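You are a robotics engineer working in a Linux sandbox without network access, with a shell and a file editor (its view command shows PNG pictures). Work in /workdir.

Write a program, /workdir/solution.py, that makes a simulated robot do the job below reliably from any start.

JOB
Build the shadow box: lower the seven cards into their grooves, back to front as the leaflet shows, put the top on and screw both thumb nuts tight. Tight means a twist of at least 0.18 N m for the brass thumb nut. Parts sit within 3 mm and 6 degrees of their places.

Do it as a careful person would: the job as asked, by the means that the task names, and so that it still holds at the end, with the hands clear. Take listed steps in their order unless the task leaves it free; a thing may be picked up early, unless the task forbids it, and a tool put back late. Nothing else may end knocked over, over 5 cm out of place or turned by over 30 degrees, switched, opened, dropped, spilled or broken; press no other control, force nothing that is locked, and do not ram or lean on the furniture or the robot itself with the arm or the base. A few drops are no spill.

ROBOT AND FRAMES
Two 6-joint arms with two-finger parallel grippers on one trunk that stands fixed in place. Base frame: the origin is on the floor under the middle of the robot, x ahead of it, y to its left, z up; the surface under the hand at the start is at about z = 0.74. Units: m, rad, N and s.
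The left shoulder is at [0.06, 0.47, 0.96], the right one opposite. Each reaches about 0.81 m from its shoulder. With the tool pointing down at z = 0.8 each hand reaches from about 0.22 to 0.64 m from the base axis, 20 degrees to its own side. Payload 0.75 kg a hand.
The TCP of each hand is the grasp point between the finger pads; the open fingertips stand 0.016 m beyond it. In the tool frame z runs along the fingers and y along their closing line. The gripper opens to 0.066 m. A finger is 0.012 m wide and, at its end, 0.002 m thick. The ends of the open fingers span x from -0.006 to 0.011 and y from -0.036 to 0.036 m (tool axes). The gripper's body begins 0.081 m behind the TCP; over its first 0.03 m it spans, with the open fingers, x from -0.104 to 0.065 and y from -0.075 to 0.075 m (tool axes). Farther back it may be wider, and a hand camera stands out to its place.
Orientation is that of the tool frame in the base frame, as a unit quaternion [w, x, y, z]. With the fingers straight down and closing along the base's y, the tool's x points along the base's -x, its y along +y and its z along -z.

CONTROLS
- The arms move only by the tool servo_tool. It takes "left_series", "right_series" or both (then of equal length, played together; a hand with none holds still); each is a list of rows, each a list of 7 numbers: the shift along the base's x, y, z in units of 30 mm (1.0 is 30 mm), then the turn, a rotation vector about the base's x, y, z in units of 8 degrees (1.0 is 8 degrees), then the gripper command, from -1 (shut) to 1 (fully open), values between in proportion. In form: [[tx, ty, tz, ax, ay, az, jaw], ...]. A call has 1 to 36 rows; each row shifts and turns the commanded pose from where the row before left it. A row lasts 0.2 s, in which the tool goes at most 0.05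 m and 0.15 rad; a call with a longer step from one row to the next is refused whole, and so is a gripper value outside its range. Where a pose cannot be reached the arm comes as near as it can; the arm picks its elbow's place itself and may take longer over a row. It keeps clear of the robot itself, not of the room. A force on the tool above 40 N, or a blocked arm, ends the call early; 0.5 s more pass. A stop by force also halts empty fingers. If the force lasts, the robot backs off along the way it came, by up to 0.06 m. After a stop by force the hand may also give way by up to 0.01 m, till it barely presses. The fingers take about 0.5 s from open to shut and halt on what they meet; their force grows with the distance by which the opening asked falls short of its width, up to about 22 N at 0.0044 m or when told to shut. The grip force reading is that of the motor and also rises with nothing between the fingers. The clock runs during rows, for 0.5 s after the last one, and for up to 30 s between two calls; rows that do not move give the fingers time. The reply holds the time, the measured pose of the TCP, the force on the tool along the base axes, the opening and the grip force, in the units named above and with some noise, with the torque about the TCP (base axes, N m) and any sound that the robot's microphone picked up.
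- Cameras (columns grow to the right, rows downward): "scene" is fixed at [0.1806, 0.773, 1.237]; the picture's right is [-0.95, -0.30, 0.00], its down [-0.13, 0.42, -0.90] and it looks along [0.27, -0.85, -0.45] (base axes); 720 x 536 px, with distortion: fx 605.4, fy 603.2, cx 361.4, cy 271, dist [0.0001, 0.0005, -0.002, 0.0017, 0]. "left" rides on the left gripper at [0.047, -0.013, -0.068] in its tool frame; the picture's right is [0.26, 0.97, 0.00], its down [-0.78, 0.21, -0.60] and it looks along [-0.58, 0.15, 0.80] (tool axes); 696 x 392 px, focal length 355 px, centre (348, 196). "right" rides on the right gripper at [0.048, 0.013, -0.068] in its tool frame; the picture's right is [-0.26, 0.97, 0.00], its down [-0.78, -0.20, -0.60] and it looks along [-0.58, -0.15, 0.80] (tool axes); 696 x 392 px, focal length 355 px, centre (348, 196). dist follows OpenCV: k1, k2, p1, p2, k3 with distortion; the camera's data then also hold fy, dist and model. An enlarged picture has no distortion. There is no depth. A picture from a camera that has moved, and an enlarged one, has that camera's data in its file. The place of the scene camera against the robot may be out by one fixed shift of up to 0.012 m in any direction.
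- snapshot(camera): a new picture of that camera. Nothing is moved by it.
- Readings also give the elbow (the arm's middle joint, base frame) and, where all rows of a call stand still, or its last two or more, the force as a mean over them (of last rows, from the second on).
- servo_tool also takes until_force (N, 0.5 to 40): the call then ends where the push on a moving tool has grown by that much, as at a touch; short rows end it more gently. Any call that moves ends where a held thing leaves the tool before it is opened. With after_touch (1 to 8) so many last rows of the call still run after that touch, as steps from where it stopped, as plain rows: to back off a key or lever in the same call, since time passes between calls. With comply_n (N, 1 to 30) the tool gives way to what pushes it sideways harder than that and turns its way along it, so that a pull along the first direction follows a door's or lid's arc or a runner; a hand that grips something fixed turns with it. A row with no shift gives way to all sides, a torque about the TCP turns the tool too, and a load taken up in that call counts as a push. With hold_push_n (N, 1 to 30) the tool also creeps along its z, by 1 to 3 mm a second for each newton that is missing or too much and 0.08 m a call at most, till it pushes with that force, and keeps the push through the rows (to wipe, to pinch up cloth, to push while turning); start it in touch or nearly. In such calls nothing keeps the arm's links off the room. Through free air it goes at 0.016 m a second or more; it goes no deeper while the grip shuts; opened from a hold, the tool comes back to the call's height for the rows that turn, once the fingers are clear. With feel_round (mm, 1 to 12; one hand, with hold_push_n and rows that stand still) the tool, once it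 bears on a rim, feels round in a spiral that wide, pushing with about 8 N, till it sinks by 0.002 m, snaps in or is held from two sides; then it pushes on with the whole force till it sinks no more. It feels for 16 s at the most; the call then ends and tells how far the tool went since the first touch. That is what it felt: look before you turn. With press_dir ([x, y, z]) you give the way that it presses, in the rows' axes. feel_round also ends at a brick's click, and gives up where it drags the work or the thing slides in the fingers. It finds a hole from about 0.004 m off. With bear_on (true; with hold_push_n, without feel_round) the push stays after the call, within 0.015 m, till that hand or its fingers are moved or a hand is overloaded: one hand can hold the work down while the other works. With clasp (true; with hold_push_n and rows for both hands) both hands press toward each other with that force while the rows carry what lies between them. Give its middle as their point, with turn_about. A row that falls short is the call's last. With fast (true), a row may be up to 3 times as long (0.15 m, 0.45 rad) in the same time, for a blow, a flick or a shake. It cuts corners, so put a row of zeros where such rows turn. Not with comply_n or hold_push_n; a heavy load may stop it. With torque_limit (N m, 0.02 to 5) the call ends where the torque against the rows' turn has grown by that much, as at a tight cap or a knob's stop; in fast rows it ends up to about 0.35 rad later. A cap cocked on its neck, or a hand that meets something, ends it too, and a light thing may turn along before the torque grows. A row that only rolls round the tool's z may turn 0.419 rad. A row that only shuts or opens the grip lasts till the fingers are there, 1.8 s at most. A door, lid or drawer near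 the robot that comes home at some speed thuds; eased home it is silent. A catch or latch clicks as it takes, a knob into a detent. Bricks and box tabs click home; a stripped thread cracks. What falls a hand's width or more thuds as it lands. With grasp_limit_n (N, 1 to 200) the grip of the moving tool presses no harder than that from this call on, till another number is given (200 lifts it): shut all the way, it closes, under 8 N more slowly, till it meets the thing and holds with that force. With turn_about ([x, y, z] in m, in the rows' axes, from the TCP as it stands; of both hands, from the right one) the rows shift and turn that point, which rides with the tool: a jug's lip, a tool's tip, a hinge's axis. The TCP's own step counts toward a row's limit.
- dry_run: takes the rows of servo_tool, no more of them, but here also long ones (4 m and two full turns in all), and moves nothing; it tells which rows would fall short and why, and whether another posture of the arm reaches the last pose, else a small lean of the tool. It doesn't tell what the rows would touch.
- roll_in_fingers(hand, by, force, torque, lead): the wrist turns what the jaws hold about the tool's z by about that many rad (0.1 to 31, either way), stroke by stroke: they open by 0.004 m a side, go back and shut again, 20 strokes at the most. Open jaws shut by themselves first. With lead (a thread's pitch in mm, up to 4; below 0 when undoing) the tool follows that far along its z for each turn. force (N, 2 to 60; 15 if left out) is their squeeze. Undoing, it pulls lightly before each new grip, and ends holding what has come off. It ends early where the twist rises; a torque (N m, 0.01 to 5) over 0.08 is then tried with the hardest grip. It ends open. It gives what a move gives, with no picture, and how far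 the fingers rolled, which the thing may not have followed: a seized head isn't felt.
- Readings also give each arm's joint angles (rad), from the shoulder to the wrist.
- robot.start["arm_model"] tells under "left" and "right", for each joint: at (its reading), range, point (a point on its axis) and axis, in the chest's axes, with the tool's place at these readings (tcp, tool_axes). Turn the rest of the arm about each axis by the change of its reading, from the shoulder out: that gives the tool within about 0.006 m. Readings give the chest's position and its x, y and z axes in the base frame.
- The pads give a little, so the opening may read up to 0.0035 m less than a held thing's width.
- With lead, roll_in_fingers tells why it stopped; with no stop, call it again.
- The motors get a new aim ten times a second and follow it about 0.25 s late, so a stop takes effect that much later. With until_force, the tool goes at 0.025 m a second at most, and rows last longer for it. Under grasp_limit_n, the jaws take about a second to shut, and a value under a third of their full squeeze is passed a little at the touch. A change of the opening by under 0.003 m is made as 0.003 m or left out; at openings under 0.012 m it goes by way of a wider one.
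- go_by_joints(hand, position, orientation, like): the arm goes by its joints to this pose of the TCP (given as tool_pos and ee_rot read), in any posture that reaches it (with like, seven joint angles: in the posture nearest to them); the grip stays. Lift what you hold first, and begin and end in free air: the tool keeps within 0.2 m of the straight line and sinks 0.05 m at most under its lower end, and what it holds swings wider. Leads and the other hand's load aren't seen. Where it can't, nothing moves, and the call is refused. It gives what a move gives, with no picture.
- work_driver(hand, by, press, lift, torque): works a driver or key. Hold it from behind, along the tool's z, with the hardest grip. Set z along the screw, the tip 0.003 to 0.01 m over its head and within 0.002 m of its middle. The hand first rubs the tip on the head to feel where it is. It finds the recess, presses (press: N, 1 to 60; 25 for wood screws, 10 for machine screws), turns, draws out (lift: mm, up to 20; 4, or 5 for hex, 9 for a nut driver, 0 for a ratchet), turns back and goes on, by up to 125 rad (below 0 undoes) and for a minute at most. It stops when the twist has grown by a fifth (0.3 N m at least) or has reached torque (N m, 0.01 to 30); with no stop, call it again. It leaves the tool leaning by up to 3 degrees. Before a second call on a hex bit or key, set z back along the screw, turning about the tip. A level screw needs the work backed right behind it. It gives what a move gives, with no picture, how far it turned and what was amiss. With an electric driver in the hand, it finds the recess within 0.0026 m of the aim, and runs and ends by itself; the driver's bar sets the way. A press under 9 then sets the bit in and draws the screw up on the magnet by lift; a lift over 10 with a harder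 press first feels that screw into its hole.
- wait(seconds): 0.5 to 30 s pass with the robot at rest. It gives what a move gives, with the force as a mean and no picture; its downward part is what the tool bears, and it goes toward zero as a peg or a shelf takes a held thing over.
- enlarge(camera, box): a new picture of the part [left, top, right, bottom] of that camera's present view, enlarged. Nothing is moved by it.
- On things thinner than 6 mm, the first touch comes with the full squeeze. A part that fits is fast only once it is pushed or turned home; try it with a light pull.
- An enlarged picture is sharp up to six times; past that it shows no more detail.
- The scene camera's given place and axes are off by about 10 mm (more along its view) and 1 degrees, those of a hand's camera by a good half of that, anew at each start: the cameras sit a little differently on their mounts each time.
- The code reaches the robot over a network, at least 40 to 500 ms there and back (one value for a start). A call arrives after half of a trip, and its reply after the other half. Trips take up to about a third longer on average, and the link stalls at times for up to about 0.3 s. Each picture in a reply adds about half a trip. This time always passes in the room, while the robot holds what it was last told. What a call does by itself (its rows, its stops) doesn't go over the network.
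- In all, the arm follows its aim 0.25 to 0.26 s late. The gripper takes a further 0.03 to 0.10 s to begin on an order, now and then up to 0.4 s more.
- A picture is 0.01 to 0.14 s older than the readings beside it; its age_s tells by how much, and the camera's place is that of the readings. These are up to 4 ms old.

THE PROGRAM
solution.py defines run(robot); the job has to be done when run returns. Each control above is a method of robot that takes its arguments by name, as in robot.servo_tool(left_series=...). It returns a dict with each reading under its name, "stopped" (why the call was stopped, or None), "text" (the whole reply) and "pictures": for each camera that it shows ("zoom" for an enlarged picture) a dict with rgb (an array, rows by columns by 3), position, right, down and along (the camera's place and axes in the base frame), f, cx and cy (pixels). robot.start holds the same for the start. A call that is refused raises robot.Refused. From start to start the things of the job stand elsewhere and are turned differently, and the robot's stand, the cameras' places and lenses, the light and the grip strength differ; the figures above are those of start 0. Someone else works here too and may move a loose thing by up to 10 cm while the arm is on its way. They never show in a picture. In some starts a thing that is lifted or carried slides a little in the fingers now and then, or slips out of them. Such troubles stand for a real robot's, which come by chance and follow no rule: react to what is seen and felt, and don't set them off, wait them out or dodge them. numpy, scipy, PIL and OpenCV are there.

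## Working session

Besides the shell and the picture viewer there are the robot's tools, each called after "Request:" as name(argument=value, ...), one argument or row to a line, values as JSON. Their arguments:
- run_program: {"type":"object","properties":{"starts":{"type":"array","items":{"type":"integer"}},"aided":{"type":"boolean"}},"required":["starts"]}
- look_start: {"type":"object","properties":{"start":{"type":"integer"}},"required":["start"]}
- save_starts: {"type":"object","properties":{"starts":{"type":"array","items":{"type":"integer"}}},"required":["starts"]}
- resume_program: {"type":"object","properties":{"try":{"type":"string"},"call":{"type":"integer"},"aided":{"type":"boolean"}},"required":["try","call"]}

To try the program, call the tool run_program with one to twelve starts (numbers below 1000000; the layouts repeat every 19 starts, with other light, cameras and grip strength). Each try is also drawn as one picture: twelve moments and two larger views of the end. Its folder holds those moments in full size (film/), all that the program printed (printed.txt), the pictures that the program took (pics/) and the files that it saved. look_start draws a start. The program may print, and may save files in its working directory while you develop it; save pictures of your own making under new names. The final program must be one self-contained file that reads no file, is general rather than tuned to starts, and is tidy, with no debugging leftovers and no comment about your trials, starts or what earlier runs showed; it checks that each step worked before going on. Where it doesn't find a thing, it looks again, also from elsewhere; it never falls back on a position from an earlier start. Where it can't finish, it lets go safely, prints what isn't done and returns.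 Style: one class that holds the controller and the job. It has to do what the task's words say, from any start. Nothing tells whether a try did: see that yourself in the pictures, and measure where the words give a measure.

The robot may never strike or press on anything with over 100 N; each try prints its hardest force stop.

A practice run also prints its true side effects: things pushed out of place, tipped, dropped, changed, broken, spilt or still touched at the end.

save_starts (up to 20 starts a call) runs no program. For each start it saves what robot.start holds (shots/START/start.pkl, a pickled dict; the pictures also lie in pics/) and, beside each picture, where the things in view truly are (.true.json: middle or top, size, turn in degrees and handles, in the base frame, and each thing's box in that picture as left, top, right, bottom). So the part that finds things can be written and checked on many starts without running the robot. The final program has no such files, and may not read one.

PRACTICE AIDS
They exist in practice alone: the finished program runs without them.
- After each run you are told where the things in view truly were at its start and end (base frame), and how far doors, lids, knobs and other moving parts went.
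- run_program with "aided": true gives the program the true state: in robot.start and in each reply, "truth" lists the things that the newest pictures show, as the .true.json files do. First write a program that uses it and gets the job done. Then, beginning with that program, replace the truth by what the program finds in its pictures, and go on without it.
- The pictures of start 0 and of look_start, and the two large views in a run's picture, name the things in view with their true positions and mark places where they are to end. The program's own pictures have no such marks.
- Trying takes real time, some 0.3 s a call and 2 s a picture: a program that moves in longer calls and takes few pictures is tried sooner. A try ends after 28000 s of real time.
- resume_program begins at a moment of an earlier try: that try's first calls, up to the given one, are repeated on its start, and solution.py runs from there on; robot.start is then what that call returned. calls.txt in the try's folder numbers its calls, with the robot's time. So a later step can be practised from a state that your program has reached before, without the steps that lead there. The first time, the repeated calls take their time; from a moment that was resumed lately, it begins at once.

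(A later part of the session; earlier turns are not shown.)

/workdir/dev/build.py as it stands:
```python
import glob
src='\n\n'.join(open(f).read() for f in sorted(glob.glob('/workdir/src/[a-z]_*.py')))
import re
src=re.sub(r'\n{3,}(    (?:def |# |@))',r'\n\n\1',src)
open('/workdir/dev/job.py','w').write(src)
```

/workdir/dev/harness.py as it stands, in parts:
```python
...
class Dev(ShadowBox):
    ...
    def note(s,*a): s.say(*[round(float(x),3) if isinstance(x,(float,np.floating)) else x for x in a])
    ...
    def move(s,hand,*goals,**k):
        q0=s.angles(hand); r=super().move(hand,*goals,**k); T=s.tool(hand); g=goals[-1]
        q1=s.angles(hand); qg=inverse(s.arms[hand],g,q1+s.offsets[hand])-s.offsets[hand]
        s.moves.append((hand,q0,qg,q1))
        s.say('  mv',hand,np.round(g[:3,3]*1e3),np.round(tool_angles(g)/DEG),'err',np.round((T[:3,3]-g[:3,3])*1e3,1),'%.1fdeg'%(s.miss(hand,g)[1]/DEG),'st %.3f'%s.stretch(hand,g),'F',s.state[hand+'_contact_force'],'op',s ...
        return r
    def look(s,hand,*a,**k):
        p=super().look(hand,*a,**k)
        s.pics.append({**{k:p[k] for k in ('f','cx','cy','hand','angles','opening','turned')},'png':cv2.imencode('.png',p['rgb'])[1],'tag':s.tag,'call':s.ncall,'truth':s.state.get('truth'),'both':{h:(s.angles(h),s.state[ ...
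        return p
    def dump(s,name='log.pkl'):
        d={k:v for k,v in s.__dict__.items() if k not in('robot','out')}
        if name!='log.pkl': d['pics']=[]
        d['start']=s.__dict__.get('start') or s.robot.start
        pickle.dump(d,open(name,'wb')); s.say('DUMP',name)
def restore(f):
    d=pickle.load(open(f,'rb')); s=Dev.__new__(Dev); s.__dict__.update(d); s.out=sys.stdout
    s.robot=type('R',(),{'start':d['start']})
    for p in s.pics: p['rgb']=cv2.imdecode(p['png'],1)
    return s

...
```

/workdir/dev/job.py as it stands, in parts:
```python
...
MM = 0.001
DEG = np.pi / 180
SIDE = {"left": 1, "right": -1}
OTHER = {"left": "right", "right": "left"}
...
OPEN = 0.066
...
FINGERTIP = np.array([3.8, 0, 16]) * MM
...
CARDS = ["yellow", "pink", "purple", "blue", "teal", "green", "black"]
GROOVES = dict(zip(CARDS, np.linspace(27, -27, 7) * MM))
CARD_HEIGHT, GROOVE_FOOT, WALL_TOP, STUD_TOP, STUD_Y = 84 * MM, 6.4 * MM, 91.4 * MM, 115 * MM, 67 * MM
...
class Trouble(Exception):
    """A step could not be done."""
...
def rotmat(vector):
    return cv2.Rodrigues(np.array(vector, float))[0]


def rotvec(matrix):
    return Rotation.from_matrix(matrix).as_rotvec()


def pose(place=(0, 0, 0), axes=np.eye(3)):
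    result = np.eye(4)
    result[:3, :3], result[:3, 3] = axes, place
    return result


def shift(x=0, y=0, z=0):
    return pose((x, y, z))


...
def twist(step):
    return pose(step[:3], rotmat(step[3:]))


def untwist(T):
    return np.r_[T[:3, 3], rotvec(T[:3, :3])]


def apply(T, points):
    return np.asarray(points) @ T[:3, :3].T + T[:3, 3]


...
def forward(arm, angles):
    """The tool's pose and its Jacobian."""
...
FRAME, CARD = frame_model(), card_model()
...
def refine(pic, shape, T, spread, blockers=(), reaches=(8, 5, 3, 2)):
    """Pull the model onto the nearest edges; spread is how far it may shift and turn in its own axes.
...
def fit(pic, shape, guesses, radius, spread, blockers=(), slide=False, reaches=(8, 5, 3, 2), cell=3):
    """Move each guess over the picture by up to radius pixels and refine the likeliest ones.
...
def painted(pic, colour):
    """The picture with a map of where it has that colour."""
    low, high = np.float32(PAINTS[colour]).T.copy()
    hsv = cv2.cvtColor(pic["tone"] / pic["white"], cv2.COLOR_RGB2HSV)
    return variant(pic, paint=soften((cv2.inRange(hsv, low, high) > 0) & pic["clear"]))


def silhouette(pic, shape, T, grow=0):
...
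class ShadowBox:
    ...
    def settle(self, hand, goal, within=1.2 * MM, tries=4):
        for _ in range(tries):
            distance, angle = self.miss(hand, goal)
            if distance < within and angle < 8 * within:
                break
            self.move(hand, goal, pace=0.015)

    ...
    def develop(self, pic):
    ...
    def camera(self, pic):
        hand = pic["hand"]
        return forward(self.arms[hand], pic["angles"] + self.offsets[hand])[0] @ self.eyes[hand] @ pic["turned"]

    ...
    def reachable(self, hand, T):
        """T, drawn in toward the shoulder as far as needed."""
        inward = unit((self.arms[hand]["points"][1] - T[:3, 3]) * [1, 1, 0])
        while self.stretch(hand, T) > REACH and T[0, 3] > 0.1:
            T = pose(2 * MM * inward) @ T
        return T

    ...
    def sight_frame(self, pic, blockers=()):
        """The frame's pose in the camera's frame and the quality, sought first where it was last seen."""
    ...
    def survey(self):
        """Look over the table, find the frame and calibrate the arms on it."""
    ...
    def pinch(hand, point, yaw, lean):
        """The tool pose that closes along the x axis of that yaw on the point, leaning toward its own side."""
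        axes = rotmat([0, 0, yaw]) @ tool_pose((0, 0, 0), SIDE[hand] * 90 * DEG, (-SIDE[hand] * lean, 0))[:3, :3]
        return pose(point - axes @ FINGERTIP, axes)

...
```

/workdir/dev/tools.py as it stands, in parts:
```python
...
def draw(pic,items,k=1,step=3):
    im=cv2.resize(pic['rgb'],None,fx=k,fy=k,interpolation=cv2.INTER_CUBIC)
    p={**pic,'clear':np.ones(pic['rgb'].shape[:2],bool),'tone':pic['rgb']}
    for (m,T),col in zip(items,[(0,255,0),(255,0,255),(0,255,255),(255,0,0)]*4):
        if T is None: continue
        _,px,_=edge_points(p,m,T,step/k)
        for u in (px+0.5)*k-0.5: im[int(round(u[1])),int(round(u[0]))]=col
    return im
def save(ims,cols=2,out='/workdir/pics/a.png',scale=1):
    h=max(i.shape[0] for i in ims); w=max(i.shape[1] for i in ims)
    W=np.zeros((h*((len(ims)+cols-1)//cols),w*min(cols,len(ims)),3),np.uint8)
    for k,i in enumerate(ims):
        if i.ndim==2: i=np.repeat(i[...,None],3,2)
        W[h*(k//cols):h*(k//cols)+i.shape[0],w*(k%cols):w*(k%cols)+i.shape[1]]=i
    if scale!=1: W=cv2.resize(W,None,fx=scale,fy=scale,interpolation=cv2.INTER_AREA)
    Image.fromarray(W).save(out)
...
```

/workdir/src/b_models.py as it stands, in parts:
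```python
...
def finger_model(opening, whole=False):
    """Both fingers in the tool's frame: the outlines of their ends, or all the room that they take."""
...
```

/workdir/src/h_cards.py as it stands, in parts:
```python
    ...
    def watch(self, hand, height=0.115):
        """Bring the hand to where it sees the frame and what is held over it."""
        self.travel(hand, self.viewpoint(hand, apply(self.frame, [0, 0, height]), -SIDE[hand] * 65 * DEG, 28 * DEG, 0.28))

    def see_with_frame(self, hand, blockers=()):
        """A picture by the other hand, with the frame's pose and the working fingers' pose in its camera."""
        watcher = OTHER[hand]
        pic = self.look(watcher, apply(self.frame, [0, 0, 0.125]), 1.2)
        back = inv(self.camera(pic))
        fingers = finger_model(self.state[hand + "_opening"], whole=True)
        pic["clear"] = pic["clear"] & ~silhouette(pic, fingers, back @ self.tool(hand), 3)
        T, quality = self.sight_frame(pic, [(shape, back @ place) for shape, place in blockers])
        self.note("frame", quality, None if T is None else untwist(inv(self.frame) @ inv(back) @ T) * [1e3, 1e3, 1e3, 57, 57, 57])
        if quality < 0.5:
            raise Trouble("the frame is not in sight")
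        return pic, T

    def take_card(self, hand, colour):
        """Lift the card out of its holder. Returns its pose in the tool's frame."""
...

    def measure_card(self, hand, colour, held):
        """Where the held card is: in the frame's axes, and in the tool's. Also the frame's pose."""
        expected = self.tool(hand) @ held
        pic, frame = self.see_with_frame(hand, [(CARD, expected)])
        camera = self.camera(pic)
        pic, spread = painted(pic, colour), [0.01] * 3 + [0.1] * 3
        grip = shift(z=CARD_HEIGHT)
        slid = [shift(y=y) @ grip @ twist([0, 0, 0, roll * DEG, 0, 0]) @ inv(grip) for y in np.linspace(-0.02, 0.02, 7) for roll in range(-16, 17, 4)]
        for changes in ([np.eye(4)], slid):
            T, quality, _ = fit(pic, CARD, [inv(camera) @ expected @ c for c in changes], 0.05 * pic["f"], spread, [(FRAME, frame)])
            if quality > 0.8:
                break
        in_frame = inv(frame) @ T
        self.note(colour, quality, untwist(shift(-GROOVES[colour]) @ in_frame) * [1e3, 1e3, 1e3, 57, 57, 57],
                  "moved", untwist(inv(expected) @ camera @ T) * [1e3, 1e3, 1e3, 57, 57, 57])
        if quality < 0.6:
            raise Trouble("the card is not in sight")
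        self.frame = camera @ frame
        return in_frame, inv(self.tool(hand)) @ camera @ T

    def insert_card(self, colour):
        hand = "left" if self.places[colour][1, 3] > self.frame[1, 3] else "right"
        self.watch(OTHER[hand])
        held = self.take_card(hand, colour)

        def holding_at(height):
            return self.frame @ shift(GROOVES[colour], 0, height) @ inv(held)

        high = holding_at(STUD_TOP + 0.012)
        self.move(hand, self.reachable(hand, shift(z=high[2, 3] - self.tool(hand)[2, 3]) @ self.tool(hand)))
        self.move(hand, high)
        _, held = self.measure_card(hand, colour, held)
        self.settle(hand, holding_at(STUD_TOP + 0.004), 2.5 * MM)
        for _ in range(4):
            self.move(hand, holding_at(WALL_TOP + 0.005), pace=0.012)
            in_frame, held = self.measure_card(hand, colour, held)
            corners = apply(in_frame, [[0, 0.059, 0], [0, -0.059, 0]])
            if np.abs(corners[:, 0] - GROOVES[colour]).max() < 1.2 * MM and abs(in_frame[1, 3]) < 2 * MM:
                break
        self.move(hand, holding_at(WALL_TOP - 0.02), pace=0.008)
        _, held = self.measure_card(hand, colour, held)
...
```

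View /workdir/pics/a.png

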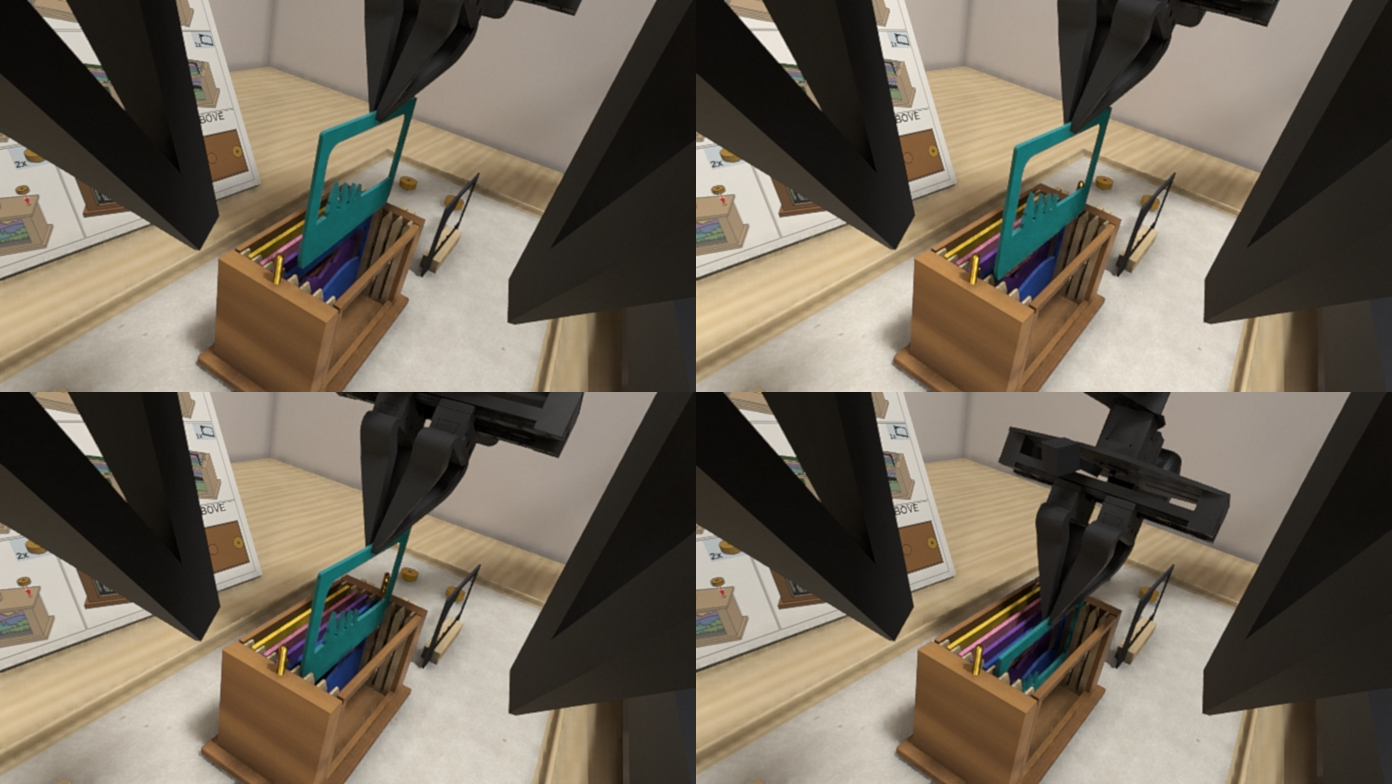

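```bash
cd /workdir && cat > t.py <<'EOF'
import sys; sys.path.insert(0,'dev')
from tools import *
s=restore('runs/019_start25/log.pkl')
ims=[]
for p in s.pics:
    if p['tag'] in('blue','purple') and p['f']>400 and p['call'] in (88,115,121,117):
        hand=OTHER[p['hand']]; p=s.develop(p); cam=s.camera(p); back=inv(cam)
        tool=forward(s.arms[hand],p['both'][hand][0]+s.offsets[hand])[0]
        p['clear']&=~silhouette(p,finger_model(p['both'][hand][1],True),back@tool,3)
        s.inserted=CARDS[:CARDS.index(p['tag'])]
        F,q=s.sight_frame(p); pp=painted(p,p['tag'])
        held=inv(s.pinch(hand,np.array([0,0,CARD_HEIGHT-.008]),0,24*DEG)); E=back@tool@held
        for name,G in (('one',[E]),):
            T,q,_=fit(pp,CARD,G,.05*p['f'],[.01]*3+[.1]*3,[(FRAME,F)])
            print(p['call'],name,round(q,2),untwist(inv(E)@T)*[1e3,1e3,1e3,57,57,57])
        for y in (-4,0,4):
            T,q,_=fit(pp,CARD,[E@shift(y=y*MM)],.05*p['f'],[.01]*3+[.1]*3,[(FRAME,F)])
            T2,q2,_=refine(pp,CARD,T,[.01]*3+[.1]*3,[(FRAME,F)],reaches=(4,3,2))
            print('   ',y,round(q,2),untwist(inv(E)@T)*[1e3,1e3,1e3,57,57,57],round(q2,2),untwist(inv(E)@T2)*[1e3,1e3,1e3,57,57,57])
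        T,q,_=fit(pp,CARD,[E],.05*p['f'],[.01]*3+[.1]*3,[(FRAME,F)])
        ims.append(draw(p,[(CARD,T)],4)[::-1,::-1][300:1200,1100:1800])
save(ims,4,scale=.65)
EOF
python3 t.py
```

```text
88 one 0.78 [-1.02  1.63  2.52 -0.75 -0.63 -0.45]
    -4 0.81 [0.46 0.78 0.47 0.33 0.16 0.38] 0.81 [0.39 0.91 0.57 0.3  0.13 0.4 ]
    0 0.78 [-1.02  1.63  2.52 -0.75 -0.63 -0.45] 0.76 [-1.08  1.75  2.6  -0.77 -0.67 -0.45]
    4 0.8 [0.34 1.05 0.65 0.29 0.1  0.43] 0.8 [0.37 0.99 0.6  0.3  0.11 0.42]
115 one 0.74 [-3.53 -6.25 -0.64 -0.46 -0.04 -1.04]
    -4 0.74 [-3.81 -6.85 -0.26 -0.41 -0.09 -1.12] 0.71 [-3.94 -7.16 -0.03 -0.35 -0.15 -1.16]
    0 0.74 [-3.53 -6.25 -0.64 -0.46 -0.04 -1.04] 0.73 [-3.63 -6.54 -0.4  -0.4  -0.11 -1.07]
    4 0.73 [-3.41 -5.98 -0.76 -0.46 -0.03 -0.99] 0.72 [-3.69 -6.69 -0.33 -0.42 -0.12 -1.09]
117 one 0.86 [-0.69 -0.68 -3.6  -0.74  0.11 -0.32]
    -4 0.86 [-0.76 -0.8  -3.47 -0.7   0.1  -0.34] 0.85 [-0.67 -0.64 -3.59 -0.72  0.11 -0.32]
    0 0.86 [-0.69 -0.68 -3.6  -0.74  0.11 -0.32] 0.87 [-0.78 -0.93 -3.44 -0.72  0.05 -0.35]
    4 0.87 [-0.72 -0.79 -3.56 -0.74  0.09 -0.34] 0.86 [-0.67 -0.62 -3.59 -0.72  0.12 -0.32]
121 one 0.76 [-1.61 -2.1  -2.9  -0.72  0.27 -0.41]
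    -4 0.76 [-1.62 -2.18 -2.87 -0.73  0.25 -0.42] 0.76 [-1.57 -2.14 -2.97 -0.79  0.25 -0.4 ]
    0 0.76 [-1.61 -2.1  -2.9  -0.72  0.27 -0.41] 0.77 [-1.59 -2.16 -2.84 -0.72  0.22 -0.41]
    4 0.76 [-1.49 -1.93 -2.94 -0.67  0.23 -0.39] 0.76 [-1.6  -2.15 -2.95 -0.77  0.27 -0.4 ]
```

View /workdir/pics/a.png

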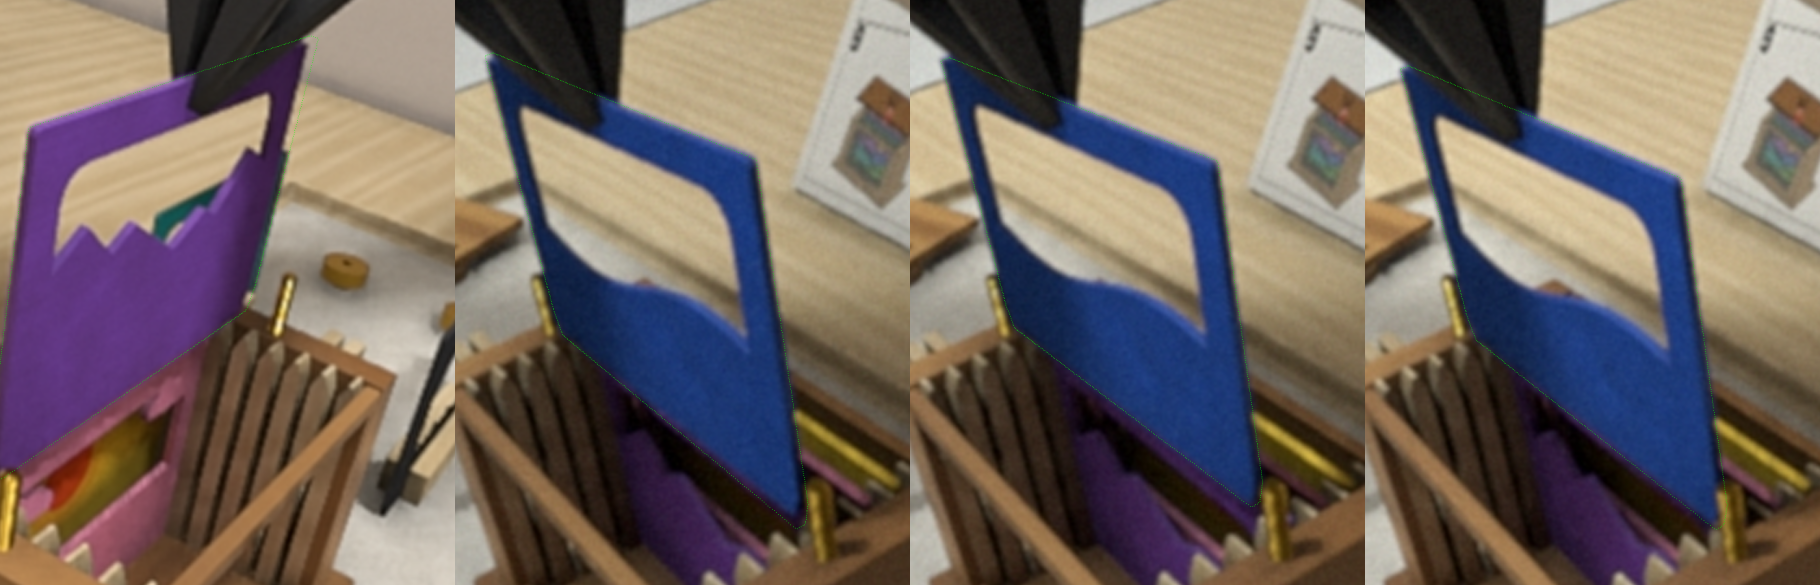

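```bash
cd /workdir && cat > t.py <<'EOF'
import sys; sys.path.insert(0,'dev')
from tools import *
for r in ('019_start25',):
  s=restore(f'runs/{r}/log.pkl')
  for p in s.pics:
    if p['tag'] in CARDS and p['f']>400:
        hand=OTHER[p['hand']]; p=s.develop(p); cam=s.camera(p); back=inv(cam)
        tool=forward(s.arms[hand],p['both'][hand][0]+s.offsets[hand])[0]
        p['clear']&=~silhouette(p,finger_model(p['both'][hand][1],True),back@tool,3)
        s.inserted=CARDS[:CARDS.index(p['tag'])]
        F,qf=s.sight_frame(p); pp=painted(p,p['tag'])
        held=inv(s.pinch(hand,np.array([0,0,CARD_HEIGHT-.008]),0,24*DEG)); E=back@tool@held
        T,q,_=fit(pp,CARD,[E],.05*p['f'],[.01]*3+[.1]*3,[(FRAME,F)])
        g=shift(z=.076)
        print(p['call'],p['tag'],hand,round(q,2),untwist(inv(E@g)@T@g)*[1e3,1e3,1e3,57,57,57],'h %.0f'%((inv(F)@T)[2,3]*1e3),'frame z %.1f'%(((cam@F)[2,3]-s.floor)*1e3),rotvec((cam@F)[:3,:3])/DEG)
EOF
python3 t.py
```

```text
34 yellow left 0.93 [-0.36 -0.37  0.34 -0.45  0.2  -0.15] h 125 frame z -0.5 [ 0.03  0.16 -0.21]
38 yellow left 0.93 [-0.03  0.68 -1.49 -0.22  0.08 -0.05] h 94 frame z -0.4 [ 0.06  0.16 -0.21]
40 yellow left 0.94 [ 0.    0.4  -1.48 -0.2   0.05 -0.1 ] h 99 frame z -0.7 [ 0.06  0.19 -0.21]
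42 yellow left 0.91 [-0.07  0.43 -1.59 -0.38  0.07 -0.04] h 96 frame z -0.5 [ 0.06  0.14 -0.21]
44 yellow left 0.82 [-0.05  0.36 -2.1   0.04 -0.77  0.21] h 73 frame z -0.5 [ 0.09  0.12 -0.2 ]
46 yellow left 0.86 [-0.34  0.58 -0.17 -0.39  0.32 -0.27] h 21 frame z -0.4 [ 0.05  0.14 -0.15]
59 pink left 0.83 [-3.   -4.66 -0.54  0.26 -0.   -0.68] h 120 frame z -0.4 [ 0.05  0.19 -0.11]
63 pink left 0.93 [-0.25  0.42 -3.76  0.02 -0.    0.01] h 95 frame z -0.2 [ 0.11  0.14 -0.11]
65 pink left 0.93 [-0.23  0.53 -3.84  0.09 -0.02  0.07] h 95 frame z -0.5 [ 0.08  0.16 -0.1 ]
67 pink left 0.81 [-0.63 -0.26 -3.58  0.14 -0.22 -0.02] h 74 frame z -0.1 [ 0.1   0.12 -0.2 ]
69 pink left 0.45 [-1.07  2.21  1.54 -0.6   1.84 -0.24] h 25 frame z -0.4 [ 0.08  0.15 -0.29]
83 purple right 0.93 [ 0.73  0.08 -0.   -0.13 -0.17  0.32] h 121 frame z 0.5 [ 0.08  0.14 -0.42]
86 purple right 0.93 [-1.13  3.26  1.99  0.18 -0.04  0.79] h 98 frame z 0.5 [ 0.05  0.15 -0.43]
88 purple right 0.78 [-1.86  2.63  2.51 -0.75 -0.63 -0.45] h 98 frame z 0.5 [ 0.05  0.15 -0.43]
90 purple right 0.91 [0.12 0.97 0.6  0.31 0.07 0.25] h 97 frame z 0.5 [ 0.06  0.16 -0.44]
92 purple right 0.85 [-1.63  3.59  2.19  0.22 -0.46  0.38] h 73 frame z 0.6 [ 0.06  0.12 -0.54]
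96 purple right 0.75 [ 0.79 -0.57  1.58 -0.5   1.48 -0.36] h 16 frame z 0.5 [ 0.07  0.19 -0.74]
112 blue left 0.91 [-1.35 -1.49 -2.58 -0.22 -0.05 -0.43] h 120 frame z -0.5 [ 0.05  0.21 -0.26]
115 blue left 0.74 [-3.58 -5.64 -0.64 -0.46 -0.04 -1.04] h 100 frame z -0.4 [ 0.06  0.21 -0.26]
117 blue left 0.86 [-0.53  0.3  -3.6  -0.74  0.11 -0.32] h 95 frame z -0.4 [ 0.05  0.18 -0.26]
119 blue left 0.8 [-1.26 -1.63 -3.02 -1.    0.59 -0.5 ] h 98 frame z -0.5 [ 0.05  0.21 -0.27]
121 blue left 0.76 [-1.25 -1.15 -2.91 -0.72  0.27 -0.41] h 95 frame z -0.4 [ 0.04  0.21 -0.27]
123 blue left 0.85 [-0.22  1.07 -4.42 -0.69  0.09 -0.09] h 74 frame z -0.5 [ 0.04  0.19 -0.11]
126 blue left 0.9 [-1.03 -0.46 -1.69 -0.61  0.75  0.14] h 20 frame z -0.3 [ 0.05  0.16 -0.05]
141 teal right 0.91 [ 1.   -1.66 -3.14 -0.11 -0.02  0.25] h 122 frame z 0.6 [ 0.12  0.18 -0.17]
144 teal right 0.93 [ 0.11 -0.1  -2.25  0.57  0.19  0.41] h 99 frame z 0.8 [ 0.05  0.14 -0.15]
146 teal right 0.94 [ 0.26 -0.62 -2.15  0.54  0.06  0.4 ] h 100 frame z 0.8 [ 0.07  0.16 -0.16]
148 teal right 0.9 [ 0.19 -0.49 -2.26  0.77  0.15  0.31] h 93 frame z 0.5 [ 0.06  0.17 -0.16]
150 teal right 0.89 [-0.02 -0.27 -2.51  0.91 -0.1   0.3 ] h 73 frame z 0.5 [ 0.08  0.18 -0.01]Traceback (most recent call last):
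  File "/workdir/t.py", line 15, in <module>
    print(p['call'],p['tag'],hand,round(q,2),untwist(inv(E@g)@T@g)*[1e3,1e3,1e3,57,57,57],'h %.0f'%((inv(F)@T)[2,3]*1e3),'frame z %.1f'%(((cam@F)[2,3]-s.floor)*1e3),rotvec((cam@F)[:3,:3])/DEG)
                                                     ~~~~~~~~^~
ValueError: matmul: Input operand 1 does not have enough dimensions (has 0, gufunc core with signature (n?,k),(k,m?)->(n?,m?) requires 1)
```

```bash
cd /workdir && python3 - <<'EOF'
p='src/h_cards.py'; t=open(p).read()
i=t.index('    def measure_card(')
t=t[:i]+'''    def measure_card(self, hand, colour, held):
        """Find the frame and the held card in the other hand's picture. Returns the card's pose in the tool's frame."""
        pic = self.see_with_frame(hand, [(CARD, self.tool(hand) @ held)])
        back = inv(self.camera(pic))
        tool, blockers = back @ self.tool(hand), [(FRAME, back @ self.frame)]
        pic, grip = painted(pic, colour), shift(z=CARD_HEIGHT)
        slid = [shift(y=y) @ grip @ twist([0, 0, 0, roll * DEG, 0, 0]) @ inv(grip)
                for y in np.linspace(-0.02, 0.02, 5) for roll in range(-24, 25, 4)]
        for changes in ([np.eye(4)], slid):
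            T, quality, _ = fit(pic, CARD, [tool @ held @ c for c in changes], 0.05 * pic["f"], [0.01] * 3 + [0.1] * 3, blockers)
            if T is not None:
                # The fingers fix the card's plane; the picture tells where in that plane it is.
                middle, normal = apply(T, [0, 0, CARD_HEIGHT / 2]), (tool @ held)[:3, 0]
                middle *= (tool[:3, 3] @ normal) / (middle @ normal)
                T = pose(middle, rotmat(np.cross(T[:3, 0], normal)) @ T[:3, :3]) @ shift(z=-CARD_HEIGHT / 2)
                T, quality, _ = refine(pic, CARD, T, [2e-5, 0.01, 0.01, 0.1, 2e-4, 2e-4], blockers, (5, 3, 2))
            if quality > 0.65:
                break
        self.note(colour, quality, None if T is None else untwist(shift(-GROOVES[colour]) @ inv(back @ self.frame) @ T) * [1e3, 1e3, 1e3, 57, 57, 57],
                  "moved", None if T is None else untwist(inv(tool @ held) @ T) * [1e3, 1e3, 1e3, 57, 57, 57])
        if quality < 0.5:
            raise Trouble("the card is not in sight")
        return inv(tool) @ T

    def insert_card(self, colour):
        hand = "left" if self.places[colour][1, 3] > self.frame[1, 3] else "right"
        self.watch(OTHER[hand])
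        held = self.take_card(hand, colour)

        def holding_at(height):
            return self.frame @ shift(GROOVES[colour], 0, height) @ inv(held)

        def lower_corners():
            card = shift(-GROOVES[colour]) @ inv(self.frame) @ self.tool(hand) @ held
            return apply(card, [[0, 0.059, 0], [0, -0.059, 0]]) - [[0, 0.059, 0], [0, -0.059, 0]]

        high = holding_at(STUD_TOP + 0.012)
        self.move(hand, self.reachable(hand, shift(z=high[2, 3] - self.tool(hand)[2, 3]) @ self.tool(hand)))
        self.move(hand, high)
        for _ in range(4):
            held = self.measure_card(hand, colour, held)
            self.settle(hand, holding_at(STUD_TOP + 0.006), 3 * MM)
            for _ in range(6):
                self.move(hand, holding_at(WALL_TOP + 0.005), pace=0.012)
                if (np.abs(lower_corners()[:, :2]) < [1.2 * MM, 2 * MM]).all():
                    break
            self.move(hand, holding_at(WALL_TOP - 0.016), pace=0.008)
            held = self.measure_card(hand, colour, held)
            if (np.abs(lower_corners()) < [3.5 * MM, 6 * MM, WALL_TOP - 0.007]).all():
                break
            self.move(hand, shift(z=0.035) @ self.tool(hand), pace=0.012)
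        else:
            raise Trouble("the card does not enter its groove")
        self.move(hand, holding_at(GROOVE_FOOT + 0.012), pace=0.012)
        self.note("down", lower_corners().ravel() / MM)
        self.grip(hand, 0.014, 2)
        self.move(hand, self.reachable(hand, shift(z=0.05) @ self.tool(hand)), pace=0.02)
        self.inserted.append(colour)
        self.jaws[hand] = OPEN
'''
t=t.replace('''"""A picture by the other hand, with the frame's pose and the working fingers' pose in its camera."""''','''"""A picture by the other hand, in which the frame is measured anew."""''')
t=t.replace('''        return pic, T
''','''        self.frame = inv(back) @ T
        return pic
''')
open(p,'w').write(t)
EOF
python3 dev/build.py; cat > solution.py <<'EOF'
import sys; sys.path.insert(0,'/workdir/dev')
from harness import *
def run(robot):
    s=Dev(robot)
    try:
        s.survey(); s.dump('s0.pkl')
        for c in CARDS:
            s.tag=c; s.insert_card(c)
        s.watch('right'); s.look('right'); s.dump('s1.pkl')
    finally: s.dump()
EOF
```

```text
(no output)
```

Request:
run_program(
  starts=[25,6],
  aided=true,
)

```text
start 25: the program crashed; ended at 240 s after 143 calls; force stops 0; side effects: scene meadow is still touched; picture: runs/020_start25/film.png
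truly, at the start (base frame, m): black tree card middle [0.36, -0.18, 0.787], turned -90.0 degrees; green meadow card middle [0.355, 0.195, 0.787], turned -90.0 degrees; teal pine wood card middle [0.48, -0.18, 0.787], turned -90.0 degrees; blue hill card middle [0.415, 0.195, 0.787], turned -90.0 degrees; purple mountain card middle [0.42, -0.18, 0.787], turned -90.0 degrees; pink cloud card middle [0.295, 0.195, 0.787], turned -90.0 degrees; yellow sun card middle [0.475, 0.195, 0.787], turned -90.0 degrees; oak top with a knob middle [0.431, 0.401, 0.767], turned 107.0 degrees; brass thumb nut middle [0.455, -0.3, 0.751], turned 90.0 degrees; brass thumb nut middle [0.385, -0.3, 0.751], turned 90.0 degrees; grooved oak frame middle [0.399, 0.01, 0.802], turned -90.0 degrees; shadow box project tray middle [0.38, 0.01, 0.75], turned -90.0 degrees
truly, at the end (base frame, m): black tree card middle [0.36, -0.18, 0.787], turned -90.0 degrees; green meadow card middle [0.378, 0.01, 0.909], turned -90.0 degrees; teal pine wood card middle [0.386, 0.011, 0.797], turned -90.0 degrees; blue hill card middle [0.395, 0.011, 0.797], turned -90.0 degrees; purple mountain card middle [0.404, 0.011, 0.797], turned -90.0 degrees; pink cloud card middle [0.414, 0.011, 0.797], turned -90.0 degrees; yellow sun card middle [0.423, 0.01, 0.797], turned -89.0 degrees; oak top with a knob middle [0.431, 0.401, 0.767], turned 107.0 degrees; brass thumb nut middle [0.385, -0.3, 0.751], turned 90.0 degrees; grooved oak frame middle [0.395, 0.011, 0.802], turned -90.0 degrees; shadow box project tray middle [0.38, 0.01, 0.75], turned -90.0 degrees; shadow box leaflet middle [0.708, 0.051, 0.873], turned -95.0 degrees
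Traceback (most recent call last):
  File "solution.py", line 8, in run
    s.tag=c; s.insert_card(c)
             ~~~~~~~~~~~~~^^^
  File "/workdir/dev/job.py", line 778, in insert_card
    held = self.measure_card(hand, colour, held)
  File "/workdir/dev/job.py", line 759, in measure_card
    raise Trouble("the card is not in sight")
job.Trouble: the card is not in sight

start 6: the program crashed; ended at 235 s after 131 calls; force stops 0; side effects: scene meadow is still touched; picture: runs/020_start6/film.png
truly, at the start (base frame, m): black tree card middle [0.36, -0.18, 0.787], turned -90.0 degrees; green meadow card middle [0.355, 0.195, 0.787], turned -90.0 degrees; teal pine wood card middle [0.48, -0.18, 0.787], turned -90.0 degrees; blue hill card middle [0.415, 0.195, 0.787], turned -90.0 degrees; purple mountain card middle [0.42, -0.18, 0.787], turned -90.0 degrees; pink cloud card middle [0.295, 0.195, 0.787], turned -90.0 degrees; yellow sun card middle [0.475, 0.195, 0.787], turned -90.0 degrees; oak top with a knob middle [0.431, 0.401, 0.767], turned 107.0 degrees; brass thumb nut middle [0.455, -0.3, 0.751], turned 90.0 degrees; brass thumb nut middle [0.385, -0.3, 0.751], turned 90.0 degrees; grooved oak frame middle [0.399, 0.01, 0.802], turned -90.0 degrees; shadow box project tray middle [0.38, 0.01, 0.75], turned -90.0 degrees; shadow box leaflet middle [0.708, 0.051, 0.873], turned -95.0 degrees
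truly, at the end (base frame, m): black tree card middle [0.36, -0.18, 0.787], turned -90.0 degrees; green meadow card middle [0.383, 0.01, 0.91], turned -90.0 degrees; teal pine wood card middle [0.389, 0.009, 0.797], turned -89.0 degrees; blue hill card middle [0.398, 0.01, 0.797], turned -89.0 degrees; purple mountain card middle [0.408, 0.01, 0.797], turned -89.0 degrees; pink cloud card middle [0.416, 0.01, 0.797], turned -89.0 degrees; yellow sun card middle [0.426, 0.01, 0.797], turned -89.0 degrees; oak top with a knob middle [0.431, 0.401, 0.767], turned 107.0 degrees; brass thumb nut middle [0.455, -0.3, 0.751], turned 90.0 degrees; brass thumb nut middle [0.385, -0.3, 0.751], turned 90.0 degrees; grooved oak frame middle [0.398, 0.01, 0.802], turned -89.0 degrees; shadow box project tray middle [0.38, 0.01, 0.75], turned -90.0 degrees; shadow box leaflet middle [0.708, 0.051, 0.873], turned -95.0 degrees
Traceback (most recent call last):
  File "solution.py", line 8, in run
    s.tag=c; s.insert_card(c)
             ~~~~~~~~~~~~~^^^
  File "/workdir/dev/job.py", line 778, in insert_card
    held = self.measure_card(hand, colour, held)
  File "/workdir/dev/job.py", line 759, in measure_card
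    raise Trouble("the card is not in sight")
job.Trouble: the card is not in sight
```

```bash
cd /workdir && grep -h 'moved\|down' runs/020_start25/log.txt runs/020_start6/log.txt | cut -c1-190; cat > t.py <<'EOF'
import sys; sys.path.insert(0,'dev')
from tools import *
ims=[]
for r in ('020_start25','020_start6'):
    s=restore(f'runs/{r}/log.pkl'); p=s.develop(s.pics[-1])
    ims+=[p['rgb'][::-1,::-1],np.uint8(painted(p,'green')['paint']*255)[::-1,::-1]]
    hsv=cv2.cvtColor(p['tone']/p['white'],cv2.COLOR_RGB2HSV); m=(hsv[...,0]>70)&(hsv[...,0]<160)&(hsv[...,1]>.3)
    print(np.percentile(hsv[m],[5,25,50,75,95],axis=0),p['white'])
save(ims,2)
EOF
python3 t.py
```

```text
 33  55.7 yellow 0.872 [  0.9    2.09 126.05   0.58  -0.31  -0.25] moved [ 0.29  0.09 -1.39  0.07 -0.    0.  ]
 39  63.0 yellow 0.769 [-0.32  1.26 73.12  0.18  0.07 -0.24] moved [ 0.    0.01 -1.05  0.04 -0.    0.  ]
 40  65.4 down [-1.66  0.66 18.84 -1.86  0.66 19.33]
 57  89.0 pink 0.843 [  2.8   -1.04 116.83   0.17   0.21   0.08] moved [-0.05 -0.85 -2.3  -0.2  -0.   -0.  ]
 62  95.0 pink 0.657 [-0.5   0.97 75.64  0.15 -0.1   0.01] moved [-0.    0.54 -0.57  0.41 -0.   -0.  ]
 63  97.4 down [-1.25  1.49 19.2  -1.21  1.49 19.64]
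 80 128.2 purple 0.756 [ -0.9   -4.86 116.61  -0.91   0.13  -0.03] moved [ 0.13  0.95 -1.36  0.06  0.    0.  ]
 84 133.1 purple 0.794 [-0.65  0.96 77.56  0.71  0.07 -0.03] moved [-0.    0.83  0.46  0.34  0.    0.  ]
 85 135.4 down [-0.13 -0.72 16.44 -0.31 -0.72 16.93]
101 165.1 blue 0.88 [  0.26   6.58 118.73   0.22  -0.19  -0.15] moved [-0.49  0.38 -3.41 -0.57  0.    0.  ]
107 172.4 blue 0.789 [-0.37 -0.38 75.01 -0.03 -0.03 -0.15] moved [ 0.   -1.25 -0.24 -0.17 -0.   -0.  ]
108 174.9 down [-0.94  0.79 21.96 -0.72  0.79 22.54]
122 202.4 teal 0.68 [  2.79  -3.04 118.93  -1.1   -0.18   0.18] moved [-0.19  0.94 -2.1   0.1  -0.    0.  ]
127 208.7 teal 0.844 [-0.43 -0.08 79.23  0.52 -0.03  0.01] moved [-0.   -0.18 -0.37  0.19 -0.    0.  ]
128 211.3 down [-0.57 -1.27 17.91 -0.31 -1.27 18.06]
143 239.5 green 0.477 [  0.2   -1.36 118.66  -1.58   0.2   -0.21] moved [-0.27 -2.45 -3.02 -2.24 -0.   -0.  ]
 33  58.4 yellow 0.956 [ -1.71  -2.38 121.62   0.29  -0.3   -0.  ] moved [ 0.25 -4.02 -4.86 -0.32  0.   -0.  ]
 38  65.1 yellow 0.77 [-0.76  0.36 72.82  0.53 -0.08 -0.05] moved [-0.    0.74 -1.34  0.5  -0.   -0.  ]
 39  67.7 down [ 0.3   1.   20.67  1.1   1.   20.79]
 52  86.9 pink 0.961 [  0.56  -0.81 119.75   0.17   0.36  -0.22] moved [-0.95 -0.23 -0.87 -0.52  0.    0.  ]
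 55  90.6 pink 0.774 [-2.06 -2.22 76.71 -1.15  0.09 -0.41] moved [ 0.   -2.    1.24 -0.69 -0.    0.  ]
 56  93.3 down [-1.5   0.61 19.62 -1.    0.61 19.37]
 70 121.8 purple 0.788 [  1.28   0.87 119.37  -0.43  -0.09  -0.55] moved [ 0.76  3.08 -0.71  0.05  0.    0.  ]
 76 129.4 purple 0.632 [-1.54  0.65 76.22 -0.34 -0.01  0.05] moved [ 0.   -0.86  0.63 -0.57 -0.    0.  ]
 77 132.0 down [-0.08 -1.68 17.94 -0.42 -1.68 18.03]
 92 161.7 blue 0.882 [  4.56   2.86 121.2    0.54  -0.16   0.08] moved [ 0.3  -1.11 -0.12 -0.19 -0.    0.  ]
 96 166.9 blue 0.764 [-1.21 -0.44 75.72  0.32  0.36 -0.13] moved [ 0.   -0.7   0.39  0.04 -0.    0.  ]
 97 169.5 down [-0.04 -0.21 19.61  0.03 -0.2  20.39]
112 199.1 teal 0.62 [ -0.65  -1.96 126.04  -1.44  -0.44  -0.14] moved [-0.16  1.82  0.29 -0.72 -0.    0.  ]
117 205.6 teal 0.721 [-0.11 -0.19 75.85  0.55  0.05  0.19] moved [ 0.   -0.12 -0.16  0.61  0.    0.  ]
118 208.2 down [-0.5  -1.12 19.09 -0.58 -1.12 18.38]
131 234.9 green 0.375 [  1.37  -0.57 123.03   1.96  -0.03  -0.57] moved [-0.18 -1.58  2.31  1.37  0.   -0.  ]
[[ 85.01   0.35   0.33]
 [106.09   0.51   0.42]
 [110.55   0.57   0.53]
 [111.88   0.58   0.56]
 [117.35   0.62   0.63]] [177.18 174.8  165.1 ]
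[[ 84.82   0.37   0.32]
 [104.56   0.54   0.39]
 [110.08   0.57   0.53]
 [110.95   0.58   0.55]
 [114.45   0.62   0.63]] [193.42 186.16 170.33]
```

View /workdir/pics/a.png

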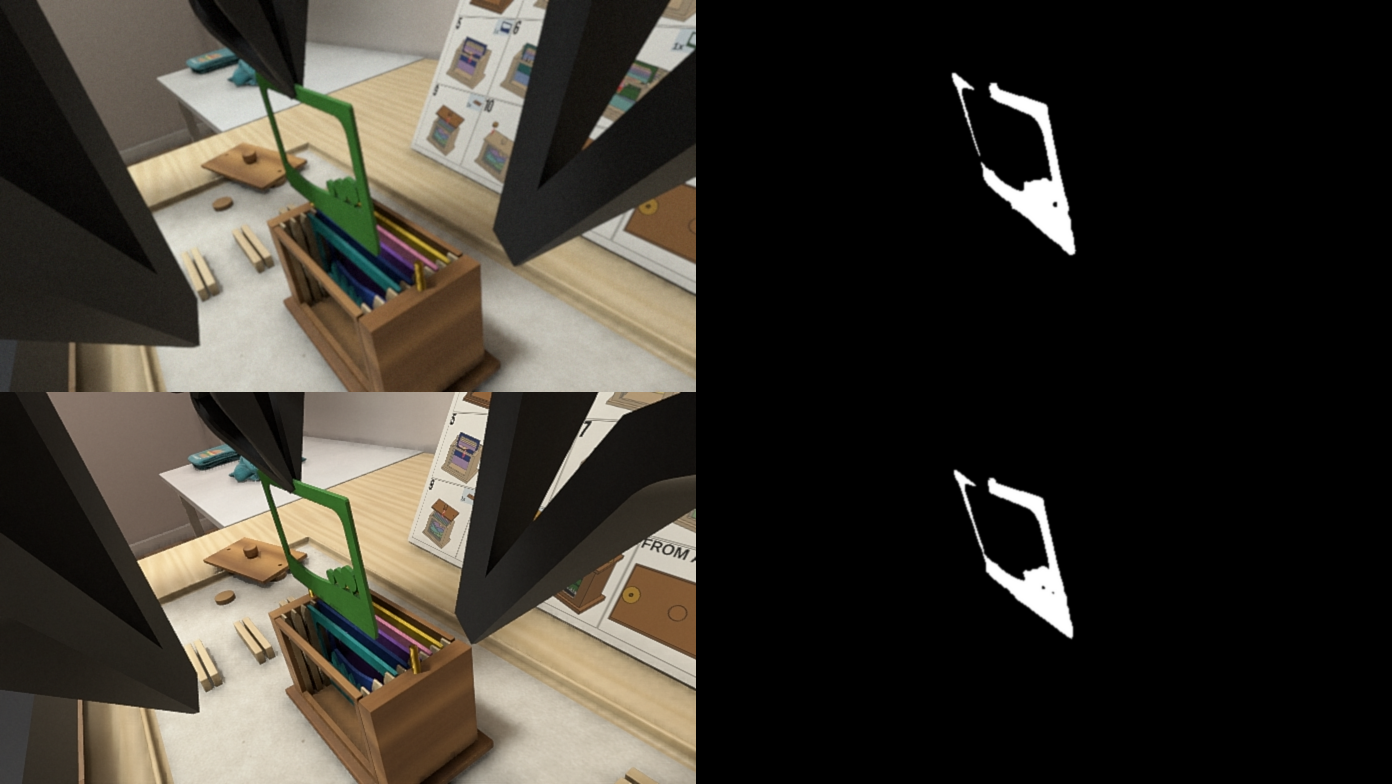

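```bash
cd /workdir && cat > t.py <<'EOF'
import sys; sys.path.insert(0,'dev')
from tools import *
ims=[]
for r in ('020_start25','020_start6'):
  s=restore(f'runs/{r}/log.pkl')
  for p in s.pics:
    if p['tag'] in CARDS[3:] and p['f']>400:
        hand=OTHER[p['hand']]; p=s.develop(p); cam=s.camera(p); back=inv(cam)
        tool=back@forward(s.arms[hand],p['both'][hand][0]+s.offsets[hand])[0]
        p['clear']&=~silhouette(p,finger_model(p['both'][hand][1],True),tool,3)
        s.inserted=CARDS[:CARDS.index(p['tag'])]
        F,qf=s.sight_frame(p); pp=painted(p,p['tag'])
        held=inv(s.pinch(hand,np.array([0,0,CARD_HEIGHT-.008]),0,24*DEG)); E=tool@held
        T,q,_=fit(pp,CARD,[E],.05*p['f'],[.01]*3+[.1]*3,[(FRAME,F)])
        g=shift(z=.076); U=lambda T:untwist(inv(E@g)@T@g)*[1e3,1e3,1e3,57,57,57]
        middle, normal = apply(T, [0, 0, CARD_HEIGHT / 2]), E[:3, 0]
        middle *= (tool[:3, 3] @ normal) / (middle @ normal)
        T2 = pose(middle, rotmat(np.cross(T[:3, 0], normal)) @ T[:3, :3]) @ shift(z=-CARD_HEIGHT / 2)
        T2, q2, _ = refine(pp, CARD, T2, [2e-5, 0.01, 0.01, 0.1, 2e-4, 2e-4], [(FRAME,F)], (5, 3, 2))
        print(p['call'],p['tag'],hand,round(q,2),U(T),round(q2,2),U(T2))
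        if p['tag']=='green': ims+=[draw(p,[(CARD,X)],4)[::-1,::-1][200:1100,900:1600] for X in (T,T2)]
save(ims,4,scale=.65)
EOF
python3 t.py
```

```text
101 blue left 0.92 [ 0.24  1.85 -3.96 -0.44  0.02  0.07] 0.9 [ 0.    1.4  -3.75 -0.47 -0.    0.  ]
107 blue left 0.78 [-0.05  0.37 -3.87 -0.48 -0.08 -0.01] 0.78 [ 0.    0.39 -3.84 -0.39 -0.   -0.  ]
122 teal right 0.91 [ 0.21  0.04 -1.99  0.46  0.2   0.34] 0.73 [ 0.   -0.06 -1.9   0.16  0.    0.  ]
127 teal right 0.95 [-0.45  0.78 -1.49  0.62  0.14  0.33] 0.87 [ 0.   -0.68 -2.4   0.64  0.    0.  ]
143 green left 0.84 [-1.19 -1.88 -1.55  0.05 -1.23 -0.94] 0.46 [ 0.    2.02 -3.62 -2.19 -0.   -0.  ]
92 blue left 0.9 [ 1.13  0.82 -0.89 -0.33  0.06  0.11] 0.82 [ 0.   -1.24  0.03 -0.01 -0.   -0.  ]
96 blue left 0.9 [ 2.05  4.33 -2.28 -0.98  0.18 -0.36] 0.62 [-0.    1.35  0.38 -0.03 -0.   -0.  ]
112 teal right 0.93 [0.31 3.88 1.22 0.02 0.1  0.43] 0.68 [ 0.    3.79  1.55 -0.4  -0.    0.  ]
117 teal right 0.9 [ 1.27  0.09 -0.24  0.46  0.4  -0.06] 0.85 [0.   2.85 1.48 0.28 0.   0.  ]
131 green left 0.91 [ 0.52 -0.47 -1.38 -0.23 -1.12 -0.64] 0.41 [ 0.   -4.43  1.9   1.06  0.   -0.  ]
```

View /workdir/pics/a.png

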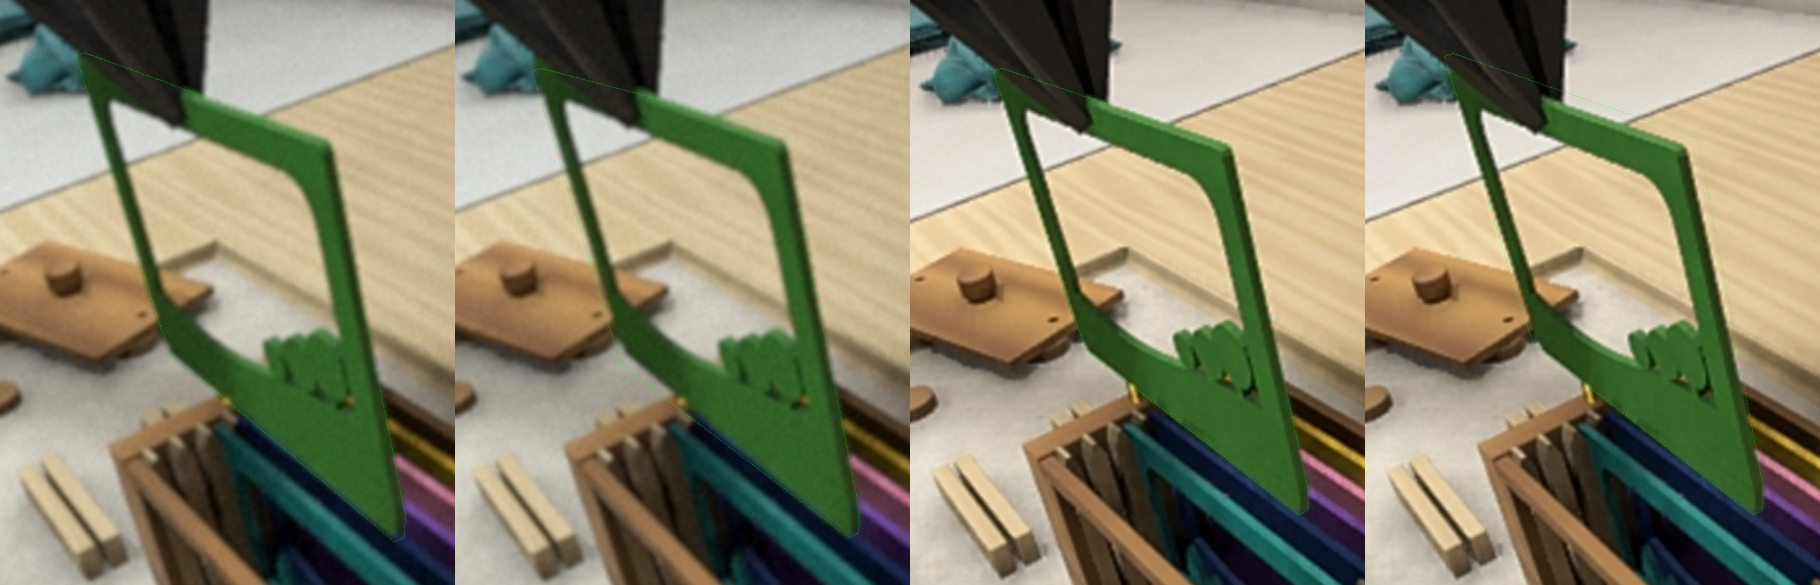

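```bash
cd /workdir && python3 - <<'EOF'
p='src/h_cards.py'; t=open(p).read()
a=t.index('            if T is not None:\n                # The fingers fix'); b=t.index('        self.note(colour, quality, None if T is None else untwist(shift(-GROOVES')
t=t[:a]+'''            if quality > 0.7:
                break
'''+t[b:]
t=t.replace('''        return inv(tool) @ T

    def insert''','''        # The picture is least sure of the distance, which the pinch tells as well.
        tip = apply(tool, FINGERTIP)
        return inv(tool) @ pose(tip * 0.5 * apply(inv(T), tip)[0] / (tip @ T[:3, 0])) @ T

    def insert''')
t=t.replace('-SIDE[hand] * 65 * DEG, 28 * DEG, 0.28','-SIDE[hand] * 58 * DEG, 28 * DEG, 0.28')
open(p,'w').write(t)
EOF
python3 dev/build.py
```

```text
(no output)
```

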